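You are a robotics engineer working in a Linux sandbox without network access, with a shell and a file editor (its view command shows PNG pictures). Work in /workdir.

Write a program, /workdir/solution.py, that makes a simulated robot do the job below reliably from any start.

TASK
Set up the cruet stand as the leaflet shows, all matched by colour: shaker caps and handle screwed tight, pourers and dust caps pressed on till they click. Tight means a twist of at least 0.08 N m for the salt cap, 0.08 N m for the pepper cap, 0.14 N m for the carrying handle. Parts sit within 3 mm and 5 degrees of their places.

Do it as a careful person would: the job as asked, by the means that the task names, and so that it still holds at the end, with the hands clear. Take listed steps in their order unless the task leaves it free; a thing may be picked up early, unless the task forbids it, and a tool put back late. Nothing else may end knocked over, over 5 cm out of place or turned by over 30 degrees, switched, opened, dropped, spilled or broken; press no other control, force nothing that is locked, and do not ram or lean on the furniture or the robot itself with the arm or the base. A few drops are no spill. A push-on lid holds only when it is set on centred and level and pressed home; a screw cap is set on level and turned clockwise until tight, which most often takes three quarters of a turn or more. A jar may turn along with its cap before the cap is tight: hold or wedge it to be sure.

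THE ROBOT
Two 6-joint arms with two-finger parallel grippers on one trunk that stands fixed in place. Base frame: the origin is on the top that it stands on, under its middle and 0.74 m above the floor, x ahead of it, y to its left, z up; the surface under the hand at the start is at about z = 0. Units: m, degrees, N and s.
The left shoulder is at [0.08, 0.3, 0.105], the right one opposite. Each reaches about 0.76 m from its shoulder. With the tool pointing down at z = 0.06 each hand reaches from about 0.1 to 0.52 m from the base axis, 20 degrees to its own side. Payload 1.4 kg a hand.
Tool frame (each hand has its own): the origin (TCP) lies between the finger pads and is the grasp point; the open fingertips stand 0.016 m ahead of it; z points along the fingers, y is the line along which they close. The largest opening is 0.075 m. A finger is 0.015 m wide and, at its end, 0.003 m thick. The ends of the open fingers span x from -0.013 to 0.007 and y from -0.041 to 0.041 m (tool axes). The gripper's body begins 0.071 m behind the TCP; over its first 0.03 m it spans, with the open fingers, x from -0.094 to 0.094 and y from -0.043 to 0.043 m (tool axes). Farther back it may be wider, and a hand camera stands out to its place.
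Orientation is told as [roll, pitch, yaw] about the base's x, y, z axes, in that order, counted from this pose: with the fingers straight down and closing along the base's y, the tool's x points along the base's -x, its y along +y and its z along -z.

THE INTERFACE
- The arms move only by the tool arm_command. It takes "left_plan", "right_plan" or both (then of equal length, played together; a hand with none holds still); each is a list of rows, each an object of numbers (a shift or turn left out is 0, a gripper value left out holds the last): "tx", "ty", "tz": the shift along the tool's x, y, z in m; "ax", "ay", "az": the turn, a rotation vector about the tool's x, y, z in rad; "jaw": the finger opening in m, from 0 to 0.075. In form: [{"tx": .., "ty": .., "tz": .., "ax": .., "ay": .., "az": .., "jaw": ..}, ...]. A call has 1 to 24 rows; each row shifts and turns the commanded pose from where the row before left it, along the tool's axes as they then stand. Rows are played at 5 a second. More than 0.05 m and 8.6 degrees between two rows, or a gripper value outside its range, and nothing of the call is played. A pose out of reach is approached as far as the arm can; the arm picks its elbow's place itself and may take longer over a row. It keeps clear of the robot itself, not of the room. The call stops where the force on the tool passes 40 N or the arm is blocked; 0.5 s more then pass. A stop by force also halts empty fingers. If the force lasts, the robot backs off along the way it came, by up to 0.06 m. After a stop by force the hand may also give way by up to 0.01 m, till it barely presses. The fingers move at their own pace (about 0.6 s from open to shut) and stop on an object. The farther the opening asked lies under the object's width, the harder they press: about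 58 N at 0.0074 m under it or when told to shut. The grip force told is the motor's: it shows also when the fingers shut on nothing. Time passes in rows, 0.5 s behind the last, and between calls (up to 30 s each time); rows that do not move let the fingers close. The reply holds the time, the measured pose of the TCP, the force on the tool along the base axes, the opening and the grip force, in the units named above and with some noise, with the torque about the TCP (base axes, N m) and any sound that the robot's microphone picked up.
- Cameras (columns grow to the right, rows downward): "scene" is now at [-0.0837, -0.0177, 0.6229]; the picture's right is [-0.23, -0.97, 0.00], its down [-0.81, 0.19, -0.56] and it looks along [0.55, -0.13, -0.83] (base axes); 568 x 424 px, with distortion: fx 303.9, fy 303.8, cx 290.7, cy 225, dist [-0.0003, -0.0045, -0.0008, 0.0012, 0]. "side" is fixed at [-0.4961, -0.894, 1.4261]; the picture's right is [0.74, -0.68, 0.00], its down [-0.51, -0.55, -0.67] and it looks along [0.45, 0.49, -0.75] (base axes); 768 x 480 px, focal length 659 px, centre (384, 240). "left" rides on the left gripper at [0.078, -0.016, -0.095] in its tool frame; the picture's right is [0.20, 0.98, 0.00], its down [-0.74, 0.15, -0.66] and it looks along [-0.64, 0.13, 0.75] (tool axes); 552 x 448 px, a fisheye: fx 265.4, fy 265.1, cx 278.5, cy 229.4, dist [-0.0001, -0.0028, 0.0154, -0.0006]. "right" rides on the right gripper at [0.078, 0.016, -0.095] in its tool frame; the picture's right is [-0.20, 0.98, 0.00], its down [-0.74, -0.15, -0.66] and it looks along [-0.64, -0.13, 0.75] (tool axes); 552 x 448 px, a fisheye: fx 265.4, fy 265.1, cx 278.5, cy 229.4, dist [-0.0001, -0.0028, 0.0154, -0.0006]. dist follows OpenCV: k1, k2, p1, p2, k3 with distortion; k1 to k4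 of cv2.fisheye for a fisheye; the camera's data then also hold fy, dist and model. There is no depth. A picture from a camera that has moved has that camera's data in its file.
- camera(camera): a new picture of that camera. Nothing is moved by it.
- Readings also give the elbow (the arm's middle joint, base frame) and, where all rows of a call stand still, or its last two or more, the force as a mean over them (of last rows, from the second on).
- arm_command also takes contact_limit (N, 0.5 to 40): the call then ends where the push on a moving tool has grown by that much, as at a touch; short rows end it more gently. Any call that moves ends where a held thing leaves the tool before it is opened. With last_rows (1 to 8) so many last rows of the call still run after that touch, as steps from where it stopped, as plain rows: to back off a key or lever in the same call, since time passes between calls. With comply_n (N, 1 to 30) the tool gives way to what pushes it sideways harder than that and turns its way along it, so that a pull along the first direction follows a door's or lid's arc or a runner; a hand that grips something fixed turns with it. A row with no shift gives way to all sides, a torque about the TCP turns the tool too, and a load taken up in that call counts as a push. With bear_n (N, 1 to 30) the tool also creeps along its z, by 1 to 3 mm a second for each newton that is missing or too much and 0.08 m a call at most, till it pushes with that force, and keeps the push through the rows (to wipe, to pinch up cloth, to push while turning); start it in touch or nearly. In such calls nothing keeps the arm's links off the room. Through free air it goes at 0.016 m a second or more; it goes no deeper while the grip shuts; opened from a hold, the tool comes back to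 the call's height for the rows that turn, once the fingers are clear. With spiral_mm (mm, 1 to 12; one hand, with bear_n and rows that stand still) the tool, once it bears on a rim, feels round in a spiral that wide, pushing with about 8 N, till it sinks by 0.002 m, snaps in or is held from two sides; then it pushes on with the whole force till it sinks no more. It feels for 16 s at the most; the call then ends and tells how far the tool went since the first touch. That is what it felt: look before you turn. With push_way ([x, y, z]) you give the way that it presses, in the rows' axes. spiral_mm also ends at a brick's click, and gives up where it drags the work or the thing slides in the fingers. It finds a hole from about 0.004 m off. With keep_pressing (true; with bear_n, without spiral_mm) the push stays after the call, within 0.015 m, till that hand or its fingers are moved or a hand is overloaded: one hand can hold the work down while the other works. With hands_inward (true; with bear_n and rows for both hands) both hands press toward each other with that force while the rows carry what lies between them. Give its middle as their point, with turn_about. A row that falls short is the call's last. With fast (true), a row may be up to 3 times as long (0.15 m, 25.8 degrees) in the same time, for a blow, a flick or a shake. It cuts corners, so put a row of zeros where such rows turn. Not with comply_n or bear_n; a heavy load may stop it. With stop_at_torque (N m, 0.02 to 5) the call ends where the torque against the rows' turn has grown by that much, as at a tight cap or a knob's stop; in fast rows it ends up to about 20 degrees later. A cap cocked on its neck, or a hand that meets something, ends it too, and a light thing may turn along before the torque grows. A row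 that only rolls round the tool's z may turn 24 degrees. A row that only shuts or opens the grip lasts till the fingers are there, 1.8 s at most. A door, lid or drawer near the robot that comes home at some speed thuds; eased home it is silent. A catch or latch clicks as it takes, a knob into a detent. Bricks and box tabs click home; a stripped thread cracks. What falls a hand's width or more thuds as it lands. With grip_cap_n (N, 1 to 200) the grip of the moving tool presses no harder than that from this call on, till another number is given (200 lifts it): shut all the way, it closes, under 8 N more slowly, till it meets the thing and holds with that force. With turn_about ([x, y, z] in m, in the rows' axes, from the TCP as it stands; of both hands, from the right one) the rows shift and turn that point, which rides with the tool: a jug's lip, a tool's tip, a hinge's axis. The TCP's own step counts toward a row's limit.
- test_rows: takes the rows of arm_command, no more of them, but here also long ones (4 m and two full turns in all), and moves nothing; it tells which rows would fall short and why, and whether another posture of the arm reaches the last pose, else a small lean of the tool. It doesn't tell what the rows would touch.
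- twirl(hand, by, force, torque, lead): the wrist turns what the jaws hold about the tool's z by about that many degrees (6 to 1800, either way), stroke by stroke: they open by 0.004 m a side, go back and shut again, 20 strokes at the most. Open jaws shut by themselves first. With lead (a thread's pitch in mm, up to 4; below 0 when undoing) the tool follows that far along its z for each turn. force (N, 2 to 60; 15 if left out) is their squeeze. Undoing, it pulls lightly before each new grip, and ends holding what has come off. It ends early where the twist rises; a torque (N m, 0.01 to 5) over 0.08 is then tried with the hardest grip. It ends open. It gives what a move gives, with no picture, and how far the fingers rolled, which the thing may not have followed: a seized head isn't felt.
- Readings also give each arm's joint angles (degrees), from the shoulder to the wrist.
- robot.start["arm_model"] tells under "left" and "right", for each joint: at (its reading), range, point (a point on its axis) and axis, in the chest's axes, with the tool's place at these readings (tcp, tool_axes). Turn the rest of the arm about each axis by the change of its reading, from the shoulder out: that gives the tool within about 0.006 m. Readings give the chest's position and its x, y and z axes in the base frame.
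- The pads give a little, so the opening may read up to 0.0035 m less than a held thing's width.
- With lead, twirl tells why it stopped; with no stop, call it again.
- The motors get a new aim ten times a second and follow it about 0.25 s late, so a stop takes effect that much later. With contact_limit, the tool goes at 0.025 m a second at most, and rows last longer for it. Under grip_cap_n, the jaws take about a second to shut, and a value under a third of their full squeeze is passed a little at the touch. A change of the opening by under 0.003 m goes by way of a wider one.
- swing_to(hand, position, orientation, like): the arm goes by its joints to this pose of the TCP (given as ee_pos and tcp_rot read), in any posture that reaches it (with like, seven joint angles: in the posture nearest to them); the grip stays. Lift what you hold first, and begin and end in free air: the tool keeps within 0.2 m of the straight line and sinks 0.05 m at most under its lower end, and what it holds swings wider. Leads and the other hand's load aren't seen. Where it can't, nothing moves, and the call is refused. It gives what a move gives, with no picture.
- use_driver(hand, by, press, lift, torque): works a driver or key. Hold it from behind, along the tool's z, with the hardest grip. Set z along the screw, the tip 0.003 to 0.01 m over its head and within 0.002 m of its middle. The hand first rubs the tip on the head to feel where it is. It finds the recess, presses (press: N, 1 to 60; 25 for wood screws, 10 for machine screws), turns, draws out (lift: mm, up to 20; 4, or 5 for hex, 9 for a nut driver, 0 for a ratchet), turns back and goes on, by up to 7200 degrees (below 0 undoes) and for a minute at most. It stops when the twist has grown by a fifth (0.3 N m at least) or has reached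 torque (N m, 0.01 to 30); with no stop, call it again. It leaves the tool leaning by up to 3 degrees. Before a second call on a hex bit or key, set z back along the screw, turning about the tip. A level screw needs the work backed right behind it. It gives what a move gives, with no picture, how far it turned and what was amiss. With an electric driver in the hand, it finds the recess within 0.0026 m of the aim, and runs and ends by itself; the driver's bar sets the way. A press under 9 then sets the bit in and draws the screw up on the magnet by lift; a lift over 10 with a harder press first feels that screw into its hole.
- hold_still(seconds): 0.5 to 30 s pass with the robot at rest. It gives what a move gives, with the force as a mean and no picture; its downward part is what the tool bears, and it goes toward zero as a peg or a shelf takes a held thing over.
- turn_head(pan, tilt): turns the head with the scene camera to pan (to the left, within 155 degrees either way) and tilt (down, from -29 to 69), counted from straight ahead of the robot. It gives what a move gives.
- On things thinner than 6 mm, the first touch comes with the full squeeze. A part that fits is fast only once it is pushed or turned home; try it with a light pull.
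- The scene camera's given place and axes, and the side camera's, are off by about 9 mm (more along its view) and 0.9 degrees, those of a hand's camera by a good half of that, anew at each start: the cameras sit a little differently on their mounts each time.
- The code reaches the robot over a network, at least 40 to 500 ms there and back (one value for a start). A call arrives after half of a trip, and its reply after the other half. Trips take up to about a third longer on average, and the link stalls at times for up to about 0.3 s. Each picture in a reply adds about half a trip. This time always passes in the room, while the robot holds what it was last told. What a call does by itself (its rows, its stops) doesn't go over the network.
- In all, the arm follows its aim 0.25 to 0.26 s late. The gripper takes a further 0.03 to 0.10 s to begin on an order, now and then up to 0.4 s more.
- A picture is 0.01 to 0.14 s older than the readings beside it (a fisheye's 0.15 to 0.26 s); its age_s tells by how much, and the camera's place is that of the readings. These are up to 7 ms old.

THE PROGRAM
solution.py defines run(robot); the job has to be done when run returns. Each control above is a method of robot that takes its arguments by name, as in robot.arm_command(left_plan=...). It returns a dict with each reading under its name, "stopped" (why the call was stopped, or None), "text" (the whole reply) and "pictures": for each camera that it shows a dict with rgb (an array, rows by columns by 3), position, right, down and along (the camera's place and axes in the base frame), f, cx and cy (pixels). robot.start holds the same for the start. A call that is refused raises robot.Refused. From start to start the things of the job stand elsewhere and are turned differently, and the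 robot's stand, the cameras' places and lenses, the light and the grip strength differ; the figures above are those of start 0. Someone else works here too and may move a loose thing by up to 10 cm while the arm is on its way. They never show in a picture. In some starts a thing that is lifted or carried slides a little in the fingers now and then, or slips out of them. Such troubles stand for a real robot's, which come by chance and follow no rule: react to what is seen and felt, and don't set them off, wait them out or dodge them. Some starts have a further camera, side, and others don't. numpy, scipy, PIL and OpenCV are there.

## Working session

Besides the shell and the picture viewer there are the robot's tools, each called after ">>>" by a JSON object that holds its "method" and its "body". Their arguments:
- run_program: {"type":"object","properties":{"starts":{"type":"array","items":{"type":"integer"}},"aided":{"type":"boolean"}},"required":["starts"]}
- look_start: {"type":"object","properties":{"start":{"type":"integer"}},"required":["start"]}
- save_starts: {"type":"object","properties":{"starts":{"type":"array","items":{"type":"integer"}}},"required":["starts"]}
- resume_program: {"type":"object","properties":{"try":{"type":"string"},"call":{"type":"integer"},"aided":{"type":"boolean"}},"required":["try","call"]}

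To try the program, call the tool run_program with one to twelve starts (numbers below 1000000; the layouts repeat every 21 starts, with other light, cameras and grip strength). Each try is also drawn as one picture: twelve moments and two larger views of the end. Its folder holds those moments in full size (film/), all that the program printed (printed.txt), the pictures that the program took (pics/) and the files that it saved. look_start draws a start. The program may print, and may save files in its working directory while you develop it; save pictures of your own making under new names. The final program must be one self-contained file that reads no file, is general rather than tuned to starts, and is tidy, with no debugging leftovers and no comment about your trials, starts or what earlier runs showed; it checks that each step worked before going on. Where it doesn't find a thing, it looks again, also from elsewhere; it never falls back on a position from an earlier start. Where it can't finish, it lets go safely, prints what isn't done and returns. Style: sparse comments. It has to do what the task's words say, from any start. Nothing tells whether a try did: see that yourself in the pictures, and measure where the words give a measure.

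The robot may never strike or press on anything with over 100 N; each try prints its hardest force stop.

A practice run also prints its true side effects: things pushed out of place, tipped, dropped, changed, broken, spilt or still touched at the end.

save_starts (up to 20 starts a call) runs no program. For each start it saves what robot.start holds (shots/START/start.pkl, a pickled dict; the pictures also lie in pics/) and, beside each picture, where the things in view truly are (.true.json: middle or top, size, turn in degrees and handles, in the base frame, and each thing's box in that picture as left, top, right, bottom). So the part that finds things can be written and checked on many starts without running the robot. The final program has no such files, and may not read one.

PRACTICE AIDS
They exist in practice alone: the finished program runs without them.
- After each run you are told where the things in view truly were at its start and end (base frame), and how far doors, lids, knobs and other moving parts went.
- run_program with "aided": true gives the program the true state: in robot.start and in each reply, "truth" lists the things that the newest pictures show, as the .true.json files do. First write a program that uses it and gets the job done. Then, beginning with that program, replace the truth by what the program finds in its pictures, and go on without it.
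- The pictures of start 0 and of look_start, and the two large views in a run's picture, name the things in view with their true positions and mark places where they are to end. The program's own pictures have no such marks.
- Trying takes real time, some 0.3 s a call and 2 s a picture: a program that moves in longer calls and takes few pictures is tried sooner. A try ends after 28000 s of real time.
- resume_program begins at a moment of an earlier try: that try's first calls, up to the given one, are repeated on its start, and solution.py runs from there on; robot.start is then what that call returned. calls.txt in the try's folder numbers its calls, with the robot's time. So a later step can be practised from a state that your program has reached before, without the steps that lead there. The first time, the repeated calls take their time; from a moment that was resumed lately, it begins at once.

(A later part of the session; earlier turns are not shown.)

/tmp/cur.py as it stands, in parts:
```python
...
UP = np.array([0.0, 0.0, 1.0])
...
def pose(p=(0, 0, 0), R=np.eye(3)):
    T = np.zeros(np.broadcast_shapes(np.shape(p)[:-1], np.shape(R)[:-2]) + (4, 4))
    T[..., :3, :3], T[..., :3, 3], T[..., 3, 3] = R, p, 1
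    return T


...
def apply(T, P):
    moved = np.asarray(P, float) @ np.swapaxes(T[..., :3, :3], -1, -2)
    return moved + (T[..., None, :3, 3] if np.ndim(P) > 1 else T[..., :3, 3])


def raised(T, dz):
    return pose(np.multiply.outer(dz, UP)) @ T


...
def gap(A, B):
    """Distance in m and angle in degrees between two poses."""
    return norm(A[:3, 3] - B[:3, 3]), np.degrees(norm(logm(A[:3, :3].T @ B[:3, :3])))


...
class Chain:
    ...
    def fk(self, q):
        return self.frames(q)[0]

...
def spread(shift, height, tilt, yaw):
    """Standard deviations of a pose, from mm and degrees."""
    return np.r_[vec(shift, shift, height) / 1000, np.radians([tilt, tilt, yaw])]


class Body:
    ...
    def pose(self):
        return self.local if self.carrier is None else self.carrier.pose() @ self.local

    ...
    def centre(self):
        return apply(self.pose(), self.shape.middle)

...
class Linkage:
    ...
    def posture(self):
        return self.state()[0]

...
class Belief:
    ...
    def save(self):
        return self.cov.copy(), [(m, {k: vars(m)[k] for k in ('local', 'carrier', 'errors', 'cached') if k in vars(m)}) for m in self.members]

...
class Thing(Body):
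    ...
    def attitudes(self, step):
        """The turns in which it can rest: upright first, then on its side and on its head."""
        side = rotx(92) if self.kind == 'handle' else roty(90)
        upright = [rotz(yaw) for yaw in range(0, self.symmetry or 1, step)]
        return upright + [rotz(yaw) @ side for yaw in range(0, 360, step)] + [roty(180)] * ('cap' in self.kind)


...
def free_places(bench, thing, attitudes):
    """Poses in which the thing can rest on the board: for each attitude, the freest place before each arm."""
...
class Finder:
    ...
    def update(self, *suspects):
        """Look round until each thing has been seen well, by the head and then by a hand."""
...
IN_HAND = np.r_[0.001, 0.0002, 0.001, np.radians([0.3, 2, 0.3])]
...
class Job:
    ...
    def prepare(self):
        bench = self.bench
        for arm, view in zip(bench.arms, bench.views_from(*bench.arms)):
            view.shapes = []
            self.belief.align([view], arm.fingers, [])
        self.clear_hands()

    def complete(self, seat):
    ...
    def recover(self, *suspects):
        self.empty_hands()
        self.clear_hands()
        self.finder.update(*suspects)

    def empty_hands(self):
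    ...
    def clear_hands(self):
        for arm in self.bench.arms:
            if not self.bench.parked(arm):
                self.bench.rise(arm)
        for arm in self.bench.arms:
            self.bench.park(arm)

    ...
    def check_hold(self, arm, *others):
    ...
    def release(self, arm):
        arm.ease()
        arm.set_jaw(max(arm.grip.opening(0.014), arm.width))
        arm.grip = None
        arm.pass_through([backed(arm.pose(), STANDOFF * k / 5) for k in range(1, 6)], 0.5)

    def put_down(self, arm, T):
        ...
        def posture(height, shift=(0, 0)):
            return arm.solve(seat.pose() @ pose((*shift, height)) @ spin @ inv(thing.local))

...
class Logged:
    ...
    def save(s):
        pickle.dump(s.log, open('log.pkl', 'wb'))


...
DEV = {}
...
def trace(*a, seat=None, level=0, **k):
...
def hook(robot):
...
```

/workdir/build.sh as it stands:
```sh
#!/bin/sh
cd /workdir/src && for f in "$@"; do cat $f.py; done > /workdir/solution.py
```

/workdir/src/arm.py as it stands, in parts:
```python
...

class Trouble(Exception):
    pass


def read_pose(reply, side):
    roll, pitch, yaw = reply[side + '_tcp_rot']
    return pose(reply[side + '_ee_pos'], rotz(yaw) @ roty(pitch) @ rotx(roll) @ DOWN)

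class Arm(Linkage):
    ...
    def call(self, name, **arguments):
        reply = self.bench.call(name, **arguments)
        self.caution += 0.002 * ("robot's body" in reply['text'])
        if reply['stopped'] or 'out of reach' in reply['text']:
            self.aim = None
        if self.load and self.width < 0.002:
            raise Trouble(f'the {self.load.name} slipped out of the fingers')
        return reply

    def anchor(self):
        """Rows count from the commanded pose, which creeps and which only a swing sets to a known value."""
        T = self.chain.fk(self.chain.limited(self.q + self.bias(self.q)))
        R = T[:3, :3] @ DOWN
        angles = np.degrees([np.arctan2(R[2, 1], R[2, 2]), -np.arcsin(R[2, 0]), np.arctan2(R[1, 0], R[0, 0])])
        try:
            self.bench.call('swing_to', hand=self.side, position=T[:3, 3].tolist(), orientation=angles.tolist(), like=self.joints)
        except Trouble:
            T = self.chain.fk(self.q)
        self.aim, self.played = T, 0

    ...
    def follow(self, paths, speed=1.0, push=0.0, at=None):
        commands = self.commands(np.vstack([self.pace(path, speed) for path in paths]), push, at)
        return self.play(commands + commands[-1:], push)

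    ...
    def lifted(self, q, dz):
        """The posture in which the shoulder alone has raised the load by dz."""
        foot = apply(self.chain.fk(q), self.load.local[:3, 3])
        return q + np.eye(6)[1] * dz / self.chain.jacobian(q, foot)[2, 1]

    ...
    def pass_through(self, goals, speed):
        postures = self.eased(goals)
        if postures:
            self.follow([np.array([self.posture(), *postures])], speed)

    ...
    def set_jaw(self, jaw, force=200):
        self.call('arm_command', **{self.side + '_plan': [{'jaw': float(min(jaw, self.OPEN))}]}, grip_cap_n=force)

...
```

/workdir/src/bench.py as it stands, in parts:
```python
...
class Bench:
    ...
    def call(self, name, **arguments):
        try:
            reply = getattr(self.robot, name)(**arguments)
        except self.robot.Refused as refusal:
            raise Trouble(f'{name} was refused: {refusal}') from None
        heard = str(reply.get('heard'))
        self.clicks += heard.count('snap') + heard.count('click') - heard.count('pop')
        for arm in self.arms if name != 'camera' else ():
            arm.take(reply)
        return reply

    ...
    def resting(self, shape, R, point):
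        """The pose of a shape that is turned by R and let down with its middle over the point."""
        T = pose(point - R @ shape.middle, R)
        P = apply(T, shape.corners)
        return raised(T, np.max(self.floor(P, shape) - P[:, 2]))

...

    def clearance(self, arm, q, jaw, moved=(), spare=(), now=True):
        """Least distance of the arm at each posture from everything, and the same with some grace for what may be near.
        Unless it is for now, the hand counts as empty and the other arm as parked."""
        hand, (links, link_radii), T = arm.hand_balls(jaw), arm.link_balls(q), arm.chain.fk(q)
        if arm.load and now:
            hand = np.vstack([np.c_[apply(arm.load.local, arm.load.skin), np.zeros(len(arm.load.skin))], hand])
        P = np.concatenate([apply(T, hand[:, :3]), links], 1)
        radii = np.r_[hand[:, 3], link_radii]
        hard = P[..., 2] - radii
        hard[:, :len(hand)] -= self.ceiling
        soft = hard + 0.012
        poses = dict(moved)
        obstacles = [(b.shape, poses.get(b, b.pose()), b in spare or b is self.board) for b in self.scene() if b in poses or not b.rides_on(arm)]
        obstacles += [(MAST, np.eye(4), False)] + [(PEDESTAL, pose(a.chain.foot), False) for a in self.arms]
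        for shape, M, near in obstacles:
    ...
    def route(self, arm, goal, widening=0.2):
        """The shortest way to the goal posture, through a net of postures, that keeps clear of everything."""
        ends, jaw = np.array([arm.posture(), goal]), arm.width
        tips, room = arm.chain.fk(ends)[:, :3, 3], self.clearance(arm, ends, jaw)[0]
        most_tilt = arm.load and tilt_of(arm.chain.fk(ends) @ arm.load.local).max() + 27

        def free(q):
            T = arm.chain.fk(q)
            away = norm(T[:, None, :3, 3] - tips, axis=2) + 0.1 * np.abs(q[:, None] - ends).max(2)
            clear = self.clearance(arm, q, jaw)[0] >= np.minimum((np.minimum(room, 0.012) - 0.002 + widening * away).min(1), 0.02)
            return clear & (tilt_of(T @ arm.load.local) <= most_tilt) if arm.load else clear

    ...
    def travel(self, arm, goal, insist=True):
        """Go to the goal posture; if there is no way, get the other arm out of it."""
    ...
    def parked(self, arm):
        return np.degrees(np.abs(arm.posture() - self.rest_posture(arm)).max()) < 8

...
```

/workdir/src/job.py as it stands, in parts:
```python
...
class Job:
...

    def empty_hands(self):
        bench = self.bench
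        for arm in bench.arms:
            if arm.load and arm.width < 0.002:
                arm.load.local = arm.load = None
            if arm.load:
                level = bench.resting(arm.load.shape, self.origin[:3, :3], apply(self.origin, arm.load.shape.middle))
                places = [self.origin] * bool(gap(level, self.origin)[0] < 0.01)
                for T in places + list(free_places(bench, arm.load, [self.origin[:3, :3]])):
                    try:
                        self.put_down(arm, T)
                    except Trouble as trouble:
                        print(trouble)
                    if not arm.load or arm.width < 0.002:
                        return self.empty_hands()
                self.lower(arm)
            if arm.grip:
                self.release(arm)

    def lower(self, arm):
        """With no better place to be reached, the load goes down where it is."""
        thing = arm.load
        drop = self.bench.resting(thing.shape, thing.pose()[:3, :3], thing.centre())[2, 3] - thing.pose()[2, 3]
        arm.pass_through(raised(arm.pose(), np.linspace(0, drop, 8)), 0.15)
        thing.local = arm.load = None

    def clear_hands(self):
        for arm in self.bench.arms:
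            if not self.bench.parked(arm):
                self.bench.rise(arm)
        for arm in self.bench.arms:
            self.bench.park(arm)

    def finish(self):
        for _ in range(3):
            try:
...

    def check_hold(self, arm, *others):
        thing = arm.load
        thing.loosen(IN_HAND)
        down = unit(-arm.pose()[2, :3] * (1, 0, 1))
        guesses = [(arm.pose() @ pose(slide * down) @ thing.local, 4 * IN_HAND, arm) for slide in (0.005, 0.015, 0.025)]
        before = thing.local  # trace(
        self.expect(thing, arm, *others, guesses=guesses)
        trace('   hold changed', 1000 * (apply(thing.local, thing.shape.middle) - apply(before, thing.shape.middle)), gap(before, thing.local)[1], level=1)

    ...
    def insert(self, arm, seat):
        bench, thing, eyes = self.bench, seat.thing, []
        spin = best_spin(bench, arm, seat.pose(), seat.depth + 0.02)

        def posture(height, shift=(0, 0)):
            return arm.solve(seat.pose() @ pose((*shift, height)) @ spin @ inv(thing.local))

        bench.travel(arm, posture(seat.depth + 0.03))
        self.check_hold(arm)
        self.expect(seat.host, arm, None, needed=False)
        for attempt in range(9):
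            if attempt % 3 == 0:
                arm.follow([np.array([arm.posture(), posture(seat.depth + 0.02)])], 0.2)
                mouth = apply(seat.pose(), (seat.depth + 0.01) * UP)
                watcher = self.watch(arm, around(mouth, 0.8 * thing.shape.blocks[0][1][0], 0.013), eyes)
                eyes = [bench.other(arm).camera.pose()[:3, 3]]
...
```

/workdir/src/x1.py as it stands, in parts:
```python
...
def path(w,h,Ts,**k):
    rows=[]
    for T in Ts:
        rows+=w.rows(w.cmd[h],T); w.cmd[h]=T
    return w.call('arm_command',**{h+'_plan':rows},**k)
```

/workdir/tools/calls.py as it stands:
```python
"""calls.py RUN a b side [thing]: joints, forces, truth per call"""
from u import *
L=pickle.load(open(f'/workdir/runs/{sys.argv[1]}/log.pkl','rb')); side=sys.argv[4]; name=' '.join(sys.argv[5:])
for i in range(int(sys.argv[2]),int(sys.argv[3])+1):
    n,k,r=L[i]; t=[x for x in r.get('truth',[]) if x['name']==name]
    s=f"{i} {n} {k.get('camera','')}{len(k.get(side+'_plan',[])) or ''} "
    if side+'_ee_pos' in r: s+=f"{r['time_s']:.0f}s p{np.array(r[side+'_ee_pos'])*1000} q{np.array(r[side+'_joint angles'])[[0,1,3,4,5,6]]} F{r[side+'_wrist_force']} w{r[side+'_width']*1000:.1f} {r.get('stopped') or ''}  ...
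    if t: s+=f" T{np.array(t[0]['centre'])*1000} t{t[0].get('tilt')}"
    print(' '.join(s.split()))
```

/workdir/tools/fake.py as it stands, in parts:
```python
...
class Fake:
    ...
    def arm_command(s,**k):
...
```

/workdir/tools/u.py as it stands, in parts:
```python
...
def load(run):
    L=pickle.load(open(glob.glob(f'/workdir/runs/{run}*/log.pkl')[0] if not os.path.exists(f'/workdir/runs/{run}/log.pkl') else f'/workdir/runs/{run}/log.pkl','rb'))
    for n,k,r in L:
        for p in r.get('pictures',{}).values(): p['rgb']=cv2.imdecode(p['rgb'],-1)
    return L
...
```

View /workdir/out/m.png

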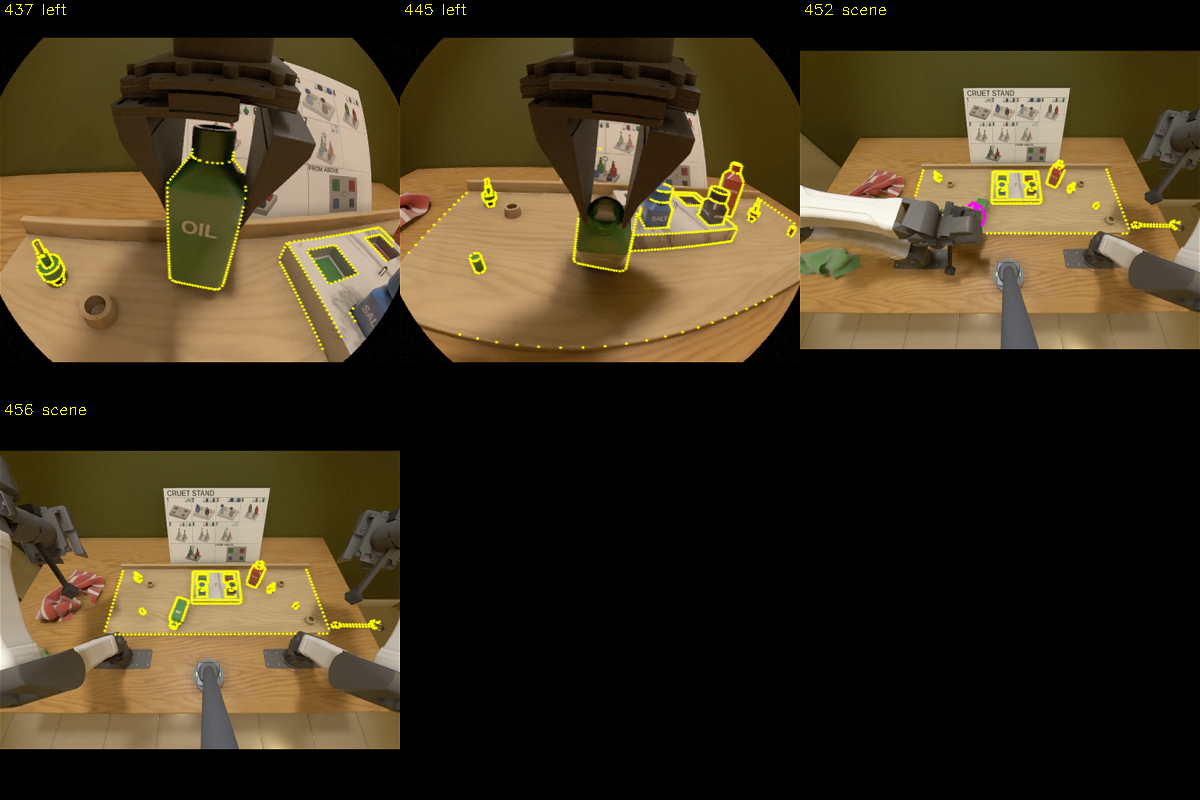

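```bash
cd /workdir/tools; ./e <<'E'
sub('arm',"""        if self.load and self.width < 0.002:
            raise Trouble(f'the {self.load.name} slipped out of the fingers')
        return reply
""","""        if self.load and abs(self.width - before) > 0.003:
            raise Trouble(f'the {self.load.name} has slipped ' + ('out of' if self.width < 0.002 else 'in') + ' the fingers')
        return reply
""")
sub('arm',"""        reply = self.bench.call(name, **arguments)
""","""        before, reply = self.width, self.bench.call(name, **arguments)
""")
sub('arm',"""            self.bench.call('swing_to', hand=self.side, position=T[:3, 3].tolist(), orientation=angles.tolist(), like=self.joints)
        except Trouble:
            T = self.chain.fk(self.q)
""","""            self.call('swing_to', hand=self.side, position=T[:3, 3].tolist(), orientation=angles.tolist(), like=self.joints)
        except Refusal:
            T = self.chain.fk(self.q)
""")
sub('arm',"""class Trouble(Exception):
    pass
""","""class Trouble(Exception):
    pass


class Refusal(Trouble):
    pass
""")
sub('bench',"raise Trouble(f'{name} was refused","raise Refusal(f'{name} was refused")
sub('bench',"""            clear = self.clearance(arm, q, jaw)[0] >= np.minimum((np.minimum(room, 0.012) - 0.002 + widening * away).min(1), 0.02)
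""","""            clear = self.clearance(arm, q, jaw, droop=0.012)[0] >= np.minimum((np.minimum(room, 0.012) - 0.002 + widening * away).min(1), 0.02)
""")
sub('bench',"tips, room = arm.chain.fk(ends)[:, :3, 3], self.clearance(arm, ends, jaw)[0]","tips, room = arm.chain.fk(ends)[:, :3, 3], self.clearance(arm, ends, jaw, droop=0.012)[0]")
sub('bench',"def clearance(self, arm, q, jaw, moved=(), spare=(), now=True):","def clearance(self, arm, q, jaw, moved=(), spare=(), now=True, droop=0.0):")
sub('bench',"""Unless it is for now, the hand counts as empty and the other arm as parked.\"\"\"""","""Unless it is for now, the hand counts as empty and the other arm as parked. A load may hang lower by droop.\"\"\"""")
sub('bench',"""            hand = np.vstack([np.c_[apply(arm.load.local, arm.load.skin), np.zeros(len(arm.load.skin))], hand])
""","""            skin = apply(arm.load.local, arm.load.skin) - droop * arm.pose()[2, :3]
            hand = np.vstack([np.c_[skin, np.zeros(len(skin))], hand])
""")
sub('job',"bench.travel(arm, posture(seat.depth + 0.03))","bench.travel(arm, arm.lifted(posture(seat.depth + 0.02), 0.012))")
cut('job',"    def empty_hands(self):","    def clear_hands(self):",'''    def empty_hands(self):
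        for arm in self.bench.arms:
            for step in (self.regain, self.put_back, self.lower):
                try:
                    if arm.load and arm.width > 0.002:
                        step(arm)
                except Trouble as trouble:
                    print(trouble)
            if arm.load:
                arm.load.local = arm.load = None
            if arm.grip:
                self.release(arm)

    def regain(self, arm):
        """Lift the load clear and find out how it now hangs in the fingers."""
        arm.pass_through([raised(arm.pose(), dz) for dz in (0.015, 0.03)], 0.3)
        self.check_hold(arm, None, slides=np.arange(0, 0.7 * arm.load.shape.high[2], 0.01), sigma=spread(2, 3, 6, 6))

    def put_back(self, arm):
        bench, thing, R = self.bench, arm.load, self.origin[:3, :3]
        level = bench.resting(thing.shape, R, apply(self.origin, thing.shape.middle))
        for T in [self.origin] * bool(gap(level, self.origin)[0] < 0.01) + list(free_places(bench, thing, [R, *thing.attitudes(45)])):
            try:
                return self.put_down(arm, T)
            except Trouble:
                if not arm.load or arm.width < 0.002:
                    raise

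    def lower(self, arm):
        """With no better place to be reached, the load goes down where it is."""
        thing = arm.load
        drop = self.bench.resting(thing.shape, thing.pose()[:3, :3], thing.centre())[2, 3] - thing.pose()[2, 3]
        arm.pass_through(raised(arm.pose(), np.linspace(0, drop, 8)), 0.15)

''')
sub('job',"def check_hold(self, arm, *others):","def check_hold(self, arm, *others, slides=(0.005, 0.015, 0.025), sigma=4 * IN_HAND):")
sub('job',"4 * IN_HAND, arm) for slide in (0.005, 0.015, 0.025)]","sigma, arm) for slide in slides]")
E
cat > ../src/x7.py <<'E'


def run(robot):
    """drop tests"""
    cv2.setNumThreads(1)
    robot = hook(robot); job = DEV['job'] = Job(robot); b = job.bench
    rng = np.random.default_rng(int(abs(robot.start['left_ee_pos'][2] * 1e7 + robot.start['head pan, tilt'][0] * 1e3)))
    drive, dropped = Bench.drive, set()

    def faulty(self, arm, paths):
        t = arm.load
        if t and t.name not in dropped:
            dropped.add(t.name); path = np.vstack(paths); n = max(2, int(len(path) * rng.uniform(0.1, 0.9)))
            arm.follow([path[:n]], 0.7)
            trace('DROP', t.name, t.pose()[:3, 3] * 1000)
            robot.arm_command(**{arm.side + '_plan': [{'jaw': min(arm.width + 0.008, 0.075)}]})
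            robot.hold_still(seconds=1.0)
            arm.set_jaw(0, t.squeeze)
            return drive(self, arm, [path[n - 1:]])
        return drive(self, arm, paths)
    Bench.drive = faulty
    job.screw = lambda seat: None
    try:
        job.prepare(); job.finder.update(); side = rng.integers(2)
        for seat in job.seats[side:10:2] + job.seats[10:]:
            try:
                if not isinstance(seat.host, Thing) or job.finder.seats[seat.host].done:
                    job.complete(seat)
            except Trouble as trouble:
                print('GIVEN UP', trouble); trace('GIVEN UP'); job.recover()
    except Exception:
        traceback.print_exc(file=DEV['out'])
    finally:
        robot.save()
E
cd ..; sed -n '/def call/,/return reply/p' src/arm.py; grep -n "width" src/bench.py | head -20
```

```text
    def call(self, name, **arguments):
        before, reply = self.width, self.bench.call(name, **arguments)
        self.caution += 0.002 * ("robot's body" in reply['text'])
        if reply['stopped'] or 'out of reach' in reply['text']:
            self.aim = None
        if self.load and abs(self.width - before) > 0.003:
            raise Trouble(f'the {self.load.name} has slipped ' + ('out of' if self.width < 0.002 else 'in') + ' the fingers')
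        return reply
157:        ends, jaw = np.array([arm.posture(), goal]), arm.width
194:        if abs(jaw - arm.width) > 0.003:
```

```bash
cd /workdir/tools; ./e <<'E'
sub('arm',"before, reply = self.width, self.bench.call(name, **arguments)","reply = self.bench.call(name, **arguments)")
sub('arm',"""        if self.load and abs(self.width - before) > 0.003:
""","""        if self.load and abs(self.width - self.held) > 0.003:
            self.held = self.width
""")
sub('arm',"self.aim, self.load, self.grip = None, None, None","self.aim, self.load, self.grip, self.held = None, None, None, 0.0")
sub('job',"        arm.load = thing\n","        arm.load, arm.held = thing, arm.width\n")
E
cd ..; ./build.sh geo vision parts belief arm bench things plan find job dev x7; python3 -c "import solution"
```

```text
(no output)
```

>>> {"method": "run_program", "body": {"starts": [63,64,67,68,72,74,79,80], "aided": true}}

```text
start 63: the program ran to its end; ended at 2923 s after 1327 calls; force stops 0; side effects: none; picture: runs/019_start63/film.png
truly, at the start (base frame, m): oil cruet middle [0.49, 0.109, 0.071], turned 72.0 degrees; vinegar cruet middle [0.438, -0.201, 0.071], turned 30.0 degrees; salt shaker middle [0.361, 0.124, 0.047], turned -57.0 degrees; pepper shaker middle [0.396, -0.271, 0.047], turned 63.0 degrees; oil pourer middle [0.484, 0.285, 0.039], turned -79.0 degrees; oil dust cap middle [0.313, 0.208, 0.023], turned 167.0 degrees; vinegar pourer middle [0.484, -0.353, 0.039], turned -62.0 degrees; vinegar dust cap middle [0.324, -0.286, 0.023], turned 16.0 degrees; salt cap middle [0.225, 0.16, 0.02], turned -128.0 degrees; pepper cap middle [0.244, -0.252, 0.02], turned -33.0 degrees; carrying handle middle [0.244, -0.463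, 0.113], turned -2.0 degrees; cruet base middle [0.407, -0.038, 0.032], turned -90.0 degrees; cruet board middle [0.367, -0.038, 0.019], turned -90.0 degrees; red striped towel middle [0.355, 0.582, 0.019], its own corners [[0.329, 0.669, 0.013], [0.264, 0.549, 0.001], [0.342, 0.473, 0.002], [0.528, 0.622, 0.002]], 31% lying open; cruet leaflet middle [0.661, -0.004, 0.133], turned -91.0 degrees
truly, at the end (base frame, m): oil cruet middle [0.443, 0.02, 0.081], turned 90.0 degrees; vinegar cruet middle [0.438, -0.201, 0.071], turned 29.0 degrees; salt shaker middle [0.367, 0.02, 0.057], turned 87.0 degrees; pepper shaker middle [0.396, -0.271, 0.047], turned 63.0 degrees; oil pourer middle [0.443, 0.02, 0.153], turned -67.0 degrees; oil dust cap middle [0.443, 0.02, 0.177], turned -177.0 degrees; vinegar pourer middle [0.484, -0.353, 0.039], turned -63.0 degrees; vinegar dust cap middle [0.324, -0.286, 0.023], turned 16.0 degrees; salt cap middle [0.367, 0.02, 0.094], turned 110.0 degrees; pepper cap middle [0.244, -0.252, 0.02], turned -33.0 degrees; carrying handle middle [0.386, -0.059, 0.053], turned 142.0 degrees; cruet base middle [0.407, -0.038, 0.032], turned -90.0 degrees; cruet board middle [0.367, -0.038, 0.019], turned -90.0 degrees
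salt shaker: the salt shaker has slipped out of the fingers
salt shaker: the salt shaker or its seat has not been found
salt shaker: the salt shaker or its seat has not been found
salt shaker: the salt shaker or its seat has not been found
salt shaker: the salt shaker or its seat has not been found
salt cap: the salt cap has slipped out of the fingers
oil cruet: the oil cruet has slipped out of the fingers
oil cruet: the oil cruet cannot be grasped where it lies
oil pourer: the oil pourer has slipped out of the fingers
oil pourer: the oil pourer or its seat has not been found
oil pourer: the oil pourer or its seat has not been found
oil pourer: the oil pourer or its seat has not been found
oil pourer: the oil pourer or its seat has not been found
oil pourer: the oil pourer or its seat has not been found
oil pourer: the oil pourer cannot be grasped where it lies
oil dust cap: the oil dust cap has slipped out of the fingers
carrying handle: the carrying handle has slipped out of the fingers
carrying handle: the carrying handle cannot be grasped where it lies
carrying handle: the carrying handle or its seat has not been found
carrying handle: the carrying handle is not seen where it should be
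carrying handle: the carrying handle is not seen where it should be
carrying handle: the carrying handle or its seat has not been found
carrying handle: the carrying handle or its seat has not been found
carrying handle: the carrying handle or its seat has not been found
GIVEN UP the carrying handle could not be fitted

start 64: the program ran to its end; ended at 4686 s after 2871 calls; force stops 0; side effects: none; picture: runs/019_start64/film.png
truly, at the start (base frame, m): oil cruet middle [0.483, 0.202, 0.071], turned 119.0 degrees; vinegar cruet middle [0.406, -0.176, 0.071], turned -86.0 degrees; salt shaker middle [0.387, 0.241, 0.047], turned -164.0 degrees; pepper shaker middle [0.343, -0.202, 0.047], turned -177.0 degrees; oil pourer middle [0.473, 0.316, 0.039], turned 88.0 degrees; oil dust cap middle [0.292, 0.317, 0.023], turned -115.0 degrees; vinegar pourer middle [0.468, -0.302, 0.039], turned -3.0 degrees; vinegar dust cap middle [0.294, -0.295, 0.023], turned 83.0 degrees; salt cap middle [0.243, 0.221, 0.02], turned 9.0 degrees; pepper cap middle [0.262, -0.227, 0.02], turned 23.0 degrees; carrying handle middle [0.25, -0.378, 0.113], turned -55.0 degrees; cruet base middle [0.407, 0.012, 0.032], turned -90.0 degrees; cruet board middle [0.367, 0.012, 0.019], turned -90.0 degrees; cruet leaflet middle [0.653, 0.06, 0.133], turned -88.0 degrees; red striped towel middle [0.355, 0.632, 0.019], its own corners [[0.329, 0.719, 0.013], [0.264, 0.599, 0.001], [0.342, 0.523, 0.002], [0.528, 0.672, 0.002]], 31% lying open
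truly, at the end (base frame, m): oil cruet middle [0.456, 0.195, 0.071], turned -58.0 degrees; vinegar cruet middle [0.408, -0.176, 0.071], turned -86.0 degrees; salt shaker middle [0.371, 0.223, 0.047], turned -169.0 degrees; pepper shaker middle [0.345, -0.202, 0.047], turned -177.0 degrees; oil pourer middle [0.475, 0.316, 0.039], turned 88.0 degrees; oil dust cap middle [0.294, 0.317, 0.023], turned -115.0 degrees; vinegar pourer middle [0.451, -0.185, 0.025], turned 139.0 degrees; vinegar dust cap middle [0.296, -0.295, 0.023], turned 83.0 degrees; salt cap middle [0.245, 0.221, 0.02], turned 9.0 degrees; pepper cap middle [0.264, -0.227, 0.02], turned 23.0 degrees; carrying handle middle [0.408, 0.025, 0.141], turned -60.0 degrees; cruet base middle [0.413, 0.011, 0.032], turned -91.0 degrees; cruet board middle [0.369, 0.012, 0.019], turned -90.0 degrees; cruet leaflet middle [0.653, 0.06, 0.133], turned -88.0 degrees
salt shaker: the salt shaker has slipped out of the fingers
salt shaker: the salt shaker does not go in
salt shaker: the salt shaker does not go in
salt shaker: the salt shaker does not go in
salt shaker: the salt shaker or its seat has not been found
salt shaker: the salt shaker or its seat has not been found
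salt shaker: the salt shaker or its seat has not been found
salt shaker: the salt shaker or its seat has not been found
GIVEN UP the salt shaker could not be fitted
oil cruet: the oil cruet does not go in
oil cruet: the oil cruet does not go in
oil cruet: the oil cruet does not go in
oil cruet: the oil cruet does not go in
oil cruet: the oil cruet does not go in
oil cruet: the oil cruet does not go in
oil cruet: the oil cruet does not go in
oil cruet: the oil cruet does not go in
GIVEN UP the oil cruet could not be fitted
carrying handle: the carrying handle has slipped out of the fingers
carrying handle: the carrying handle cannot be grasped where it lies
carrying handle: the carrying handle has slipped out of the fingers
carrying handle: the carrying handle has not stayed on its seat
carrying handle: the carrying handle does not go in

start 67: the program ran to its end; ended at 1707 s after 1061 calls; force stops 0; side effects: none; picture: runs/019_start67/film.png
truly, at the start (base frame, m): oil cruet middle [0.402, 0.105, 0.071], turned -67.0 degrees; vinegar cruet middle [0.399, -0.196, 0.071], turned 78.0 degrees; salt shaker middle [0.273, 0.096, 0.047], turned 6.0 degrees; pepper shaker middle [0.311, -0.296, 0.047], turned 106.0 degrees; oil pourer middle [0.339, 0.18, 0.039], turned 132.0 degrees; oil dust cap middle [0.257, 0.232, 0.023], turned -90.0 degrees; vinegar pourer middle [0.427, -0.379, 0.039], turned -170.0 degrees; vinegar dust cap middle [0.257, -0.402, 0.023], turned 173.0 degrees; salt cap middle [0.174, 0.133, 0.02], turned 77.0 degrees; pepper cap middle [0.145, -0.212, 0.017], turned 118.0 degrees; carrying handle middle [0.239, -0.485, 0.101], turned -162.0 degrees; cruet base middle [0.357, -0.038, 0.032], turned -90.0 degrees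; cruet leaflet middle [0.601, -0.09, 0.133], turned -88.0 degrees; cruet board middle [0.317, -0.038, 0.019], turned -90.0 degrees; red striped towel middle [0.305, 0.582, 0.019], its own corners [[0.279, 0.669, 0.013], [0.214, 0.549, 0.001], [0.292, 0.473, 0.002], [0.478, 0.622, 0.002]], 31% lying open
truly, at the end (base frame, m): oil cruet middle [0.402, 0.105, 0.071], turned -67.0 degrees; vinegar cruet middle [0.394, -0.095, 0.081], turned 90.0 degrees; salt shaker middle [0.273, 0.096, 0.047], turned 6.0 degrees; pepper shaker middle [0.317, -0.095, 0.057], turned 90.0 degrees; oil pourer middle [0.339, 0.18, 0.039], turned 132.0 degrees; oil dust cap middle [0.257, 0.232, 0.023], turned -90.0 degrees; vinegar pourer middle [0.394, -0.095, 0.153], turned -144.0 degrees; vinegar dust cap middle [0.394, -0.095, 0.177], turned -40.0 degrees; salt cap middle [0.174, 0.133, 0.02], turned 77.0 degrees; pepper cap middle [0.317, -0.095, 0.094], turned 92.0 degrees; carrying handle middle [0.357, -0.038, 0.145], turned -45.0 degrees; cruet base middle [0.357, -0.038, 0.032], turned -90.0 degrees; cruet board middle [0.317, -0.038, 0.019], turned -90.0 degrees; cruet leaflet middle [0.601, -0.09, 0.133], turned -88.0 degrees
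pepper shaker: the pepper shaker has slipped out of the fingers
pepper cap: the pepper cap is not seen where it should be
pepper cap: the pepper cap has slipped out of the fingers
vinegar cruet: the right arm finds no free way
vinegar pourer: the vinegar pourer has slipped out of the fingers
vinegar dust cap: the vinegar dust cap has slipped out of the fingers
vinegar dust cap: the vinegar dust cap does not go in
vinegar dust cap: the vinegar dust cap does not go in
vinegar dust cap: the vinegar dust cap does not go in
carrying handle: the carrying handle has slipped out of the fingers

start 68: the program ran to its end; ended at 796 s after 489 calls; force stops 0; side effects: none; picture: runs/019_start68/film.png
truly, at the start (base frame, m): oil cruet middle [0.475, 0.121, 0.071], turned 58.0 degrees; vinegar cruet middle [0.472, -0.258, 0.071], turned 19.0 degrees; salt shaker middle [0.327, 0.183, 0.047], turned -22.0 degrees; pepper shaker middle [0.348, -0.184, 0.047], turned 126.0 degrees; oil pourer middle [0.401, 0.286, 0.039], turned 6.0 degrees; oil dust cap middle [0.309, 0.291, 0.023], turned -179.0 degrees; vinegar pourer middle [0.395, -0.274, 0.039], turned -170.0 degrees; vinegar dust cap middle [0.298, -0.323, 0.023], turned 101.0 degrees; salt cap middle [0.181, 0.093, 0.008], turned 25.0 degrees; pepper cap middle [0.264, -0.242, 0.02], turned -64.0 degrees; carrying handle middle [0.156, -0.421, 0.101], turned -130.0 degrees; cruet base middle [0.407, -0.038, 0.032], turned -90.0 degrees; cruet board middle [0.367, -0.038, 0.019], turned -90.0 degrees; red striped towel middle [0.355, 0.582, 0.019], its own corners [[0.329, 0.669, 0.013], [0.264, 0.549, 0.001], [0.342, 0.473, 0.002], [0.528, 0.622, 0.002]], 31% lying open; cruet leaflet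 middle [0.657, -0.038, 0.133], turned -90.0 degrees
truly, at the end (base frame, m): oil cruet middle [0.475, 0.121, 0.071], turned 58.0 degrees; vinegar cruet middle [0.443, -0.096, 0.081], turned -89.0 degrees; salt shaker middle [0.327, 0.183, 0.047], turned -22.0 degrees; pepper shaker middle [0.367, -0.096, 0.057], turned 88.0 degrees; oil pourer middle [0.401, 0.286, 0.039], turned 6.0 degrees; oil dust cap middle [0.309, 0.291, 0.023], turned -179.0 degrees; vinegar pourer middle [0.443, -0.096, 0.153], turned -155.0 degrees; vinegar dust cap middle [0.443, -0.096, 0.177], turned 136.0 degrees; salt cap middle [0.181, 0.093, 0.008], turned 25.0 degrees; pepper cap middle [0.367, -0.096, 0.095], turned -130.0 degrees; carrying handle middle [0.407, -0.038, 0.145], turned 9.0 degrees; cruet base middle [0.407, -0.038, 0.032], turned -90.0 degrees; cruet board middle [0.367, -0.038, 0.019], turned -90.0 degrees; cruet leaflet middle [0.657, -0.038, 0.133], turned -90.0 degrees
pepper shaker: the pepper shaker has slipped out of the fingers
pepper cap: the pepper cap has slipped out of the fingers
vinegar cruet: the vinegar cruet has slipped out of the fingers
vinegar pourer: the vinegar pourer has slipped out of the fingers
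vinegar dust cap: the vinegar dust cap has slipped out of the fingers
carrying handle: the carrying handle has slipped out of the fingers

start 72: the program ran to its end; ended at 2439 s after 929 calls; force stops 0; side effects: none; picture: runs/019_start72/film.png
truly, at the start (base frame, m): oil cruet middle [0.41, 0.23, 0.071], turned -86.0 degrees; vinegar cruet middle [0.42, -0.156, 0.071], turned -61.0 degrees; salt shaker middle [0.348, 0.226, 0.047], turned -157.0 degrees; pepper shaker middle [0.347, -0.178, 0.047], turned -90.0 degrees; oil pourer middle [0.478, 0.259, 0.039], turned -2.0 degrees; oil dust cap middle [0.272, 0.249, 0.023], turned -49.0 degrees; vinegar pourer middle [0.461, -0.228, 0.039], turned 81.0 degrees; vinegar dust cap middle [0.318, -0.329, 0.023], turned 2.0 degrees; salt cap middle [0.24, 0.15, 0.02], turned -125.0 degrees; pepper cap middle [0.223, -0.208, 0.02], turned -54.0 degrees; carrying handle middle [0.245, -0.402, 0.113], turned 13.0 degrees; cruet base middle [0.407, 0.012, 0.032], turned -90.0 degrees; cruet board middle [0.367, 0.012, 0.019], turned -90.0 degrees; cruet leaflet middle [0.651, 0.061, 0.133], turned -90.0 degrees; red striped towel middle [0.355, 0.632, 0.019], its own corners [[0.329, 0.719, 0.013], [0.264, 0.599, 0.001], [0.342, 0.523, 0.002], [0.528, 0.672, 0.002]], 31% lying open
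truly, at the end (base frame, m): oil cruet middle [0.41, 0.23, 0.071], turned -86.0 degrees; vinegar cruet middle [0.442, -0.046, 0.081], turned -89.0 degrees; salt shaker middle [0.348, 0.226, 0.047], turned -157.0 degrees; pepper shaker middle [0.258, -0.066, 0.031], turned 17.0 degrees; oil pourer middle [0.478, 0.259, 0.039], turned -2.0 degrees; oil dust cap middle [0.272, 0.249, 0.023], turned -49.0 degrees; vinegar pourer middle [0.279, -0.096, 0.025], turned -45.0 degrees; vinegar dust cap middle [0.318, -0.329, 0.023], turned 2.0 degrees; salt cap middle [0.24, 0.15, 0.02], turned -125.0 degrees; pepper cap middle [0.223, -0.208, 0.02], turned -54.0 degrees; carrying handle middle [0.407, 0.012, 0.145], turned 90.0 degrees; cruet base middle [0.407, 0.012, 0.032], turned -90.0 degrees; cruet board middle [0.367, 0.012, 0.019], turned -90.0 degrees; cruet leaflet middle [0.651, 0.061, 0.133], turned -90.0 degrees
pepper shaker: the pepper shaker has slipped out of the fingers
pepper shaker: the pepper shaker or its seat has not been found
pepper shaker: the pepper shaker or its seat has not been found
pepper shaker: the pepper shaker or its seat has not been found
pepper shaker: the pepper shaker or its seat has not been found
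pepper shaker: the pepper shaker or its seat has not been found
pepper shaker: the pepper shaker or its seat has not been found
pepper shaker: the pepper shaker or its seat has not been found
GIVEN UP the pepper shaker could not be fitted
vinegar cruet: the vinegar cruet cannot be grasped where it lies
vinegar cruet: the vinegar cruet cannot be grasped where it lies
vinegar cruet: the vinegar cruet cannot be grasped where it lies
vinegar cruet: the vinegar cruet cannot be grasped where it lies
vinegar cruet: the vinegar cruet has slipped in the fingers
vinegar pourer: the vinegar pourer has slipped out of the fingers
vinegar pourer: the vinegar pourer cannot be grasped where it lies
vinegar pourer: the vinegar pourer or its seat has not been found
vinegar pourer: the vinegar pourer or its seat has not been found
vinegar pourer: the vinegar pourer or its seat has not been found
vinegar pourer: the vinegar pourer or its seat has not been found
vinegar pourer: the vinegar pourer or its seat has not been found
vinegar pourer: the vinegar pourer or its seat has not been found
GIVEN UP the vinegar pourer could not be fitted
carrying handle: the carrying handle has slipped out of the fingers

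start 74: the program ran to its end; ended at 1039 s after 512 calls; force stops 0; side effects: none; picture: runs/019_start74/film.png
truly, at the start (base frame, m): oil cruet middle [0.44, 0.173, 0.071], turned -142.0 degrees; vinegar cruet middle [0.414, -0.163, 0.071], turned 128.0 degrees; salt shaker middle [0.334, 0.167, 0.047], turned -180.0 degrees; pepper shaker middle [0.354, -0.236, 0.047], turned 0.0 degrees; oil pourer middle [0.484, 0.292, 0.039], turned -49.0 degrees; oil dust cap middle [0.301, 0.3, 0.023], turned -94.0 degrees; vinegar pourer middle [0.464, -0.325, 0.039], turned 22.0 degrees; vinegar dust cap middle [0.307, -0.258, 0.023], turned -90.0 degrees; salt cap middle [0.277, 0.209, 0.02], turned 39.0 degrees; pepper cap middle [0.172, -0.192, 0.008], turned -15.0 degrees; carrying handle middle [0.097, -0.443, 0.007], turned -85.0 degrees; cruet base middle [0.407, 0.012, 0.032], turned -90.0 degrees; cruet board middle [0.367, 0.012, 0.019], turned -90.0 degrees; red striped towel middle [0.355, 0.632, 0.019], its own corners [[0.329, 0.719, 0.013], [0.264, 0.599, 0.001], [0.342, 0.523, 0.002], [0.528, 0.672, 0.002]], 31% lying open; cruet leaflet middle [0.657, 0.012, 0.133], turned -90.0 degrees
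truly, at the end (base frame, m): oil cruet middle [0.44, 0.173, 0.071], turned -142.0 degrees; vinegar cruet middle [0.442, -0.047, 0.081], turned 90.0 degrees; salt shaker middle [0.334, 0.167, 0.047], turned -180.0 degrees; pepper shaker middle [0.366, -0.046, 0.057], turned -1.0 degrees; oil pourer middle [0.484, 0.292, 0.039], turned -49.0 degrees; oil dust cap middle [0.301, 0.3, 0.023], turned -94.0 degrees; vinegar pourer middle [0.275, -0.244, 0.025], turned -107.0 degrees; vinegar dust cap middle [0.307, -0.258, 0.023], turned -90.0 degrees; salt cap middle [0.277, 0.209, 0.02], turned 38.0 degrees; pepper cap middle [0.366, -0.046, 0.094], turned -106.0 degrees; carrying handle middle [0.407, 0.012, 0.145], turned -129.0 degrees; cruet base middle [0.407, 0.012, 0.032], turned -90.0 degrees; cruet board middle [0.367, 0.012, 0.019], turned -90.0 degrees; cruet leaflet middle [0.657, 0.012, 0.133], turned -90.0 degrees
pepper shaker: the pepper shaker has slipped out of the fingers
pepper cap: the pepper cap has slipped out of the fingers
vinegar cruet: the vinegar cruet has slipped in the fingers
the vinegar cruet is not seen where it should be
vinegar pourer: the vinegar pourer has slipped out of the fingers
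vinegar pourer: the vinegar pourer cannot be grasped where it lies
vinegar pourer: the vinegar pourer cannot be grasped where it lies
vinegar pourer: the vinegar pourer cannot be grasped where it lies
vinegar pourer: the vinegar pourer cannot be grasped where it lies
vinegar pourer: the vinegar pourer cannot be grasped where it lies
vinegar pourer: the vinegar pourer cannot be grasped where it lies
vinegar pourer: the vinegar pourer cannot be grasped where it lies
GIVEN UP the vinegar pourer could not be fitted
carrying handle: the carrying handle has slipped out of the fingers
carrying handle: the fingers do not come to rest round the carrying handle
carrying handle: the carrying handle cannot be grasped where it lies
carrying handle: the carrying handle cannot be grasped where it lies
carrying handle: the carrying handle cannot be grasped where it lies
carrying handle: the carrying handle cannot be set down as it is held

start 79: the program ran to its end; ended at 1814 s after 894 calls; force stops 0; side effects: none; picture: runs/019_start79/film.png
truly, at the start (base frame, m): oil cruet middle [0.363, 0.151, 0.071], turned 55.0 degrees; vinegar cruet middle [0.431, -0.183, 0.071], turned 42.0 degrees; salt shaker middle [0.272, 0.132, 0.047], turned 20.0 degrees; pepper shaker middle [0.347, -0.179, 0.047], turned -50.0 degrees; oil pourer middle [0.368, 0.308, 0.039], turned 55.0 degrees; oil dust cap middle [0.253, 0.28, 0.023], turned -177.0 degrees; vinegar pourer middle [0.428, -0.332, 0.039], turned 64.0 degrees; vinegar dust cap middle [0.257, -0.308, 0.023], turned -90.0 degrees; salt cap middle [0.221, 0.227, 0.02], turned -89.0 degrees; pepper cap middle [0.205, -0.158, 0.02], turned 93.0 degrees; carrying handle middle [0.213, -0.353, 0.113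], turned 153.0 degrees; cruet base middle [0.357, -0.038, 0.032], turned -90.0 degrees; cruet board middle [0.317, -0.038, 0.019], turned -90.0 degrees; red striped towel middle [0.305, 0.582, 0.019], its own corners [[0.279, 0.669, 0.013], [0.214, 0.549, 0.001], [0.292, 0.473, 0.002], [0.478, 0.622, 0.002]], 31% lying open; cruet leaflet middle [0.603, -0.041, 0.133], turned -92.0 degrees
truly, at the end (base frame, m): oil cruet middle [0.363, 0.151, 0.071], turned 55.0 degrees; vinegar cruet middle [0.394, -0.096, 0.081], turned -90.0 degrees; salt shaker middle [0.272, 0.132, 0.047], turned 20.0 degrees; pepper shaker middle [0.317, -0.096, 0.057], turned 88.0 degrees; oil pourer middle [0.368, 0.308, 0.039], turned 55.0 degrees; oil dust cap middle [0.253, 0.28, 0.023], turned -177.0 degrees; vinegar pourer middle [0.394, -0.096, 0.153], turned 37.0 degrees; vinegar dust cap middle [0.394, -0.096, 0.177], turned -72.0 degrees; salt cap middle [0.221, 0.227, 0.02], turned -89.0 degrees; pepper cap middle [0.317, -0.096, 0.095], turned -42.0 degrees; carrying handle middle [0.357, -0.038, 0.145], turned -112.0 degrees; cruet base middle [0.357, -0.038, 0.032], turned -90.0 degrees; cruet board middle [0.317, -0.038, 0.019], turned -90.0 degrees; cruet leaflet middle [0.603, -0.041, 0.133], turned -92.0 degrees
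pepper shaker: the pepper shaker has slipped out of the fingers
pepper cap: the pepper cap has slipped out of the fingers
pepper cap: the pepper cap does not go in
REFUSED swing_to it found no way there; nothing moved
pepper cap: the pepper cap does not go in
pepper cap: the pepper cap is not seen where it should be
vinegar cruet: the vinegar cruet has slipped out of the fingers
vinegar pourer: the vinegar pourer has slipped out of the fingers
vinegar dust cap: the vinegar dust cap has slipped out of the fingers
carrying handle: the carrying handle has slipped out of the fingers

start 80: the program ran to its end; ended at 1492 s after 677 calls; force stops 0; side effects: none; picture: runs/019_start80/film.png
truly, at the start (base frame, m): oil cruet middle [0.418, 0.256, 0.071], turned 99.0 degrees; vinegar cruet middle [0.457, -0.102, 0.071], turned 163.0 degrees; salt shaker middle [0.386, 0.325, 0.047], turned -62.0 degrees; pepper shaker middle [0.379, -0.047, 0.047], turned -76.0 degrees; oil pourer middle [0.488, 0.38, 0.039], turned 132.0 degrees; oil dust cap middle [0.325, 0.349, 0.023], turned 135.0 degrees; vinegar pourer middle [0.427, -0.173, 0.041], turned -90.0 degrees; vinegar dust cap middle [0.31, -0.188, 0.023], turned 136.0 degrees; salt cap middle [0.277, 0.307, 0.02], turned -59.0 degrees; pepper cap middle [0.173, -0.098, 0.008], turned 159.0 degrees; carrying handle middle [0.162, -0.211, 0.101], turned 174.0 degrees; cruet board middle [0.367, 0.112, 0.019], turned -90.0 degrees; cruet base middle [0.407, 0.112, 0.032], turned -90.0 degrees; cruet leaflet middle [0.661, 0.112, 0.133], turned -89.0 degrees; red striped towel middle [0.355, 0.732, 0.019], its own corners [[0.329, 0.819, 0.013], [0.264, 0.699, 0.001], [0.342, 0.623, 0.002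], [0.528, 0.772, 0.002]], 31% lying open
truly, at the end (base frame, m): oil cruet middle [0.418, 0.256, 0.071], turned 99.0 degrees; vinegar cruet middle [0.443, 0.053, 0.081], turned -180.0 degrees; salt shaker middle [0.386, 0.325, 0.047], turned -62.0 degrees; pepper shaker middle [0.367, 0.054, 0.057], turned -3.0 degrees; oil pourer middle [0.488, 0.38, 0.039], turned 132.0 degrees; oil dust cap middle [0.325, 0.349, 0.023], turned 135.0 degrees; vinegar pourer middle [0.443, 0.053, 0.153], turned 75.0 degrees; vinegar dust cap middle [0.443, 0.053, 0.177], turned 166.0 degrees; salt cap middle [0.277, 0.307, 0.02], turned -59.0 degrees; pepper cap middle [0.367, 0.054, 0.094], turned -173.0 degrees; carrying handle middle [0.483, -0.006, 0.045], turned 91.0 degrees; cruet base middle [0.407, 0.112, 0.032], turned -90.0 degrees; cruet board middle [0.367, 0.112, 0.019], turned -90.0 degrees
pepper shaker: the pepper shaker has slipped out of the fingers
pepper cap: the pepper cap is not seen where it should be
pepper cap: the pepper cap has slipped out of the fingers
vinegar cruet: the vinegar cruet has slipped out of the fingers
vinegar pourer: the vinegar pourer has slipped out of the fingers
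vinegar dust cap: the vinegar dust cap has slipped out of the fingers
carrying handle: the carrying handle cannot be set down as it is held
carrying handle: the carrying handle has slipped out of the fingers
carrying handle: the carrying handle or its seat has not been found
carrying handle: the carrying handle or its seat has not been found
carrying handle: the carrying handle or its seat has not been found
carrying handle: the carrying handle cannot be grasped where it lies
carrying handle: the carrying handle or its seat has not been found
carrying handle: the carrying handle or its seat has not been found
GIVEN UP the carrying handle could not be fitted
```

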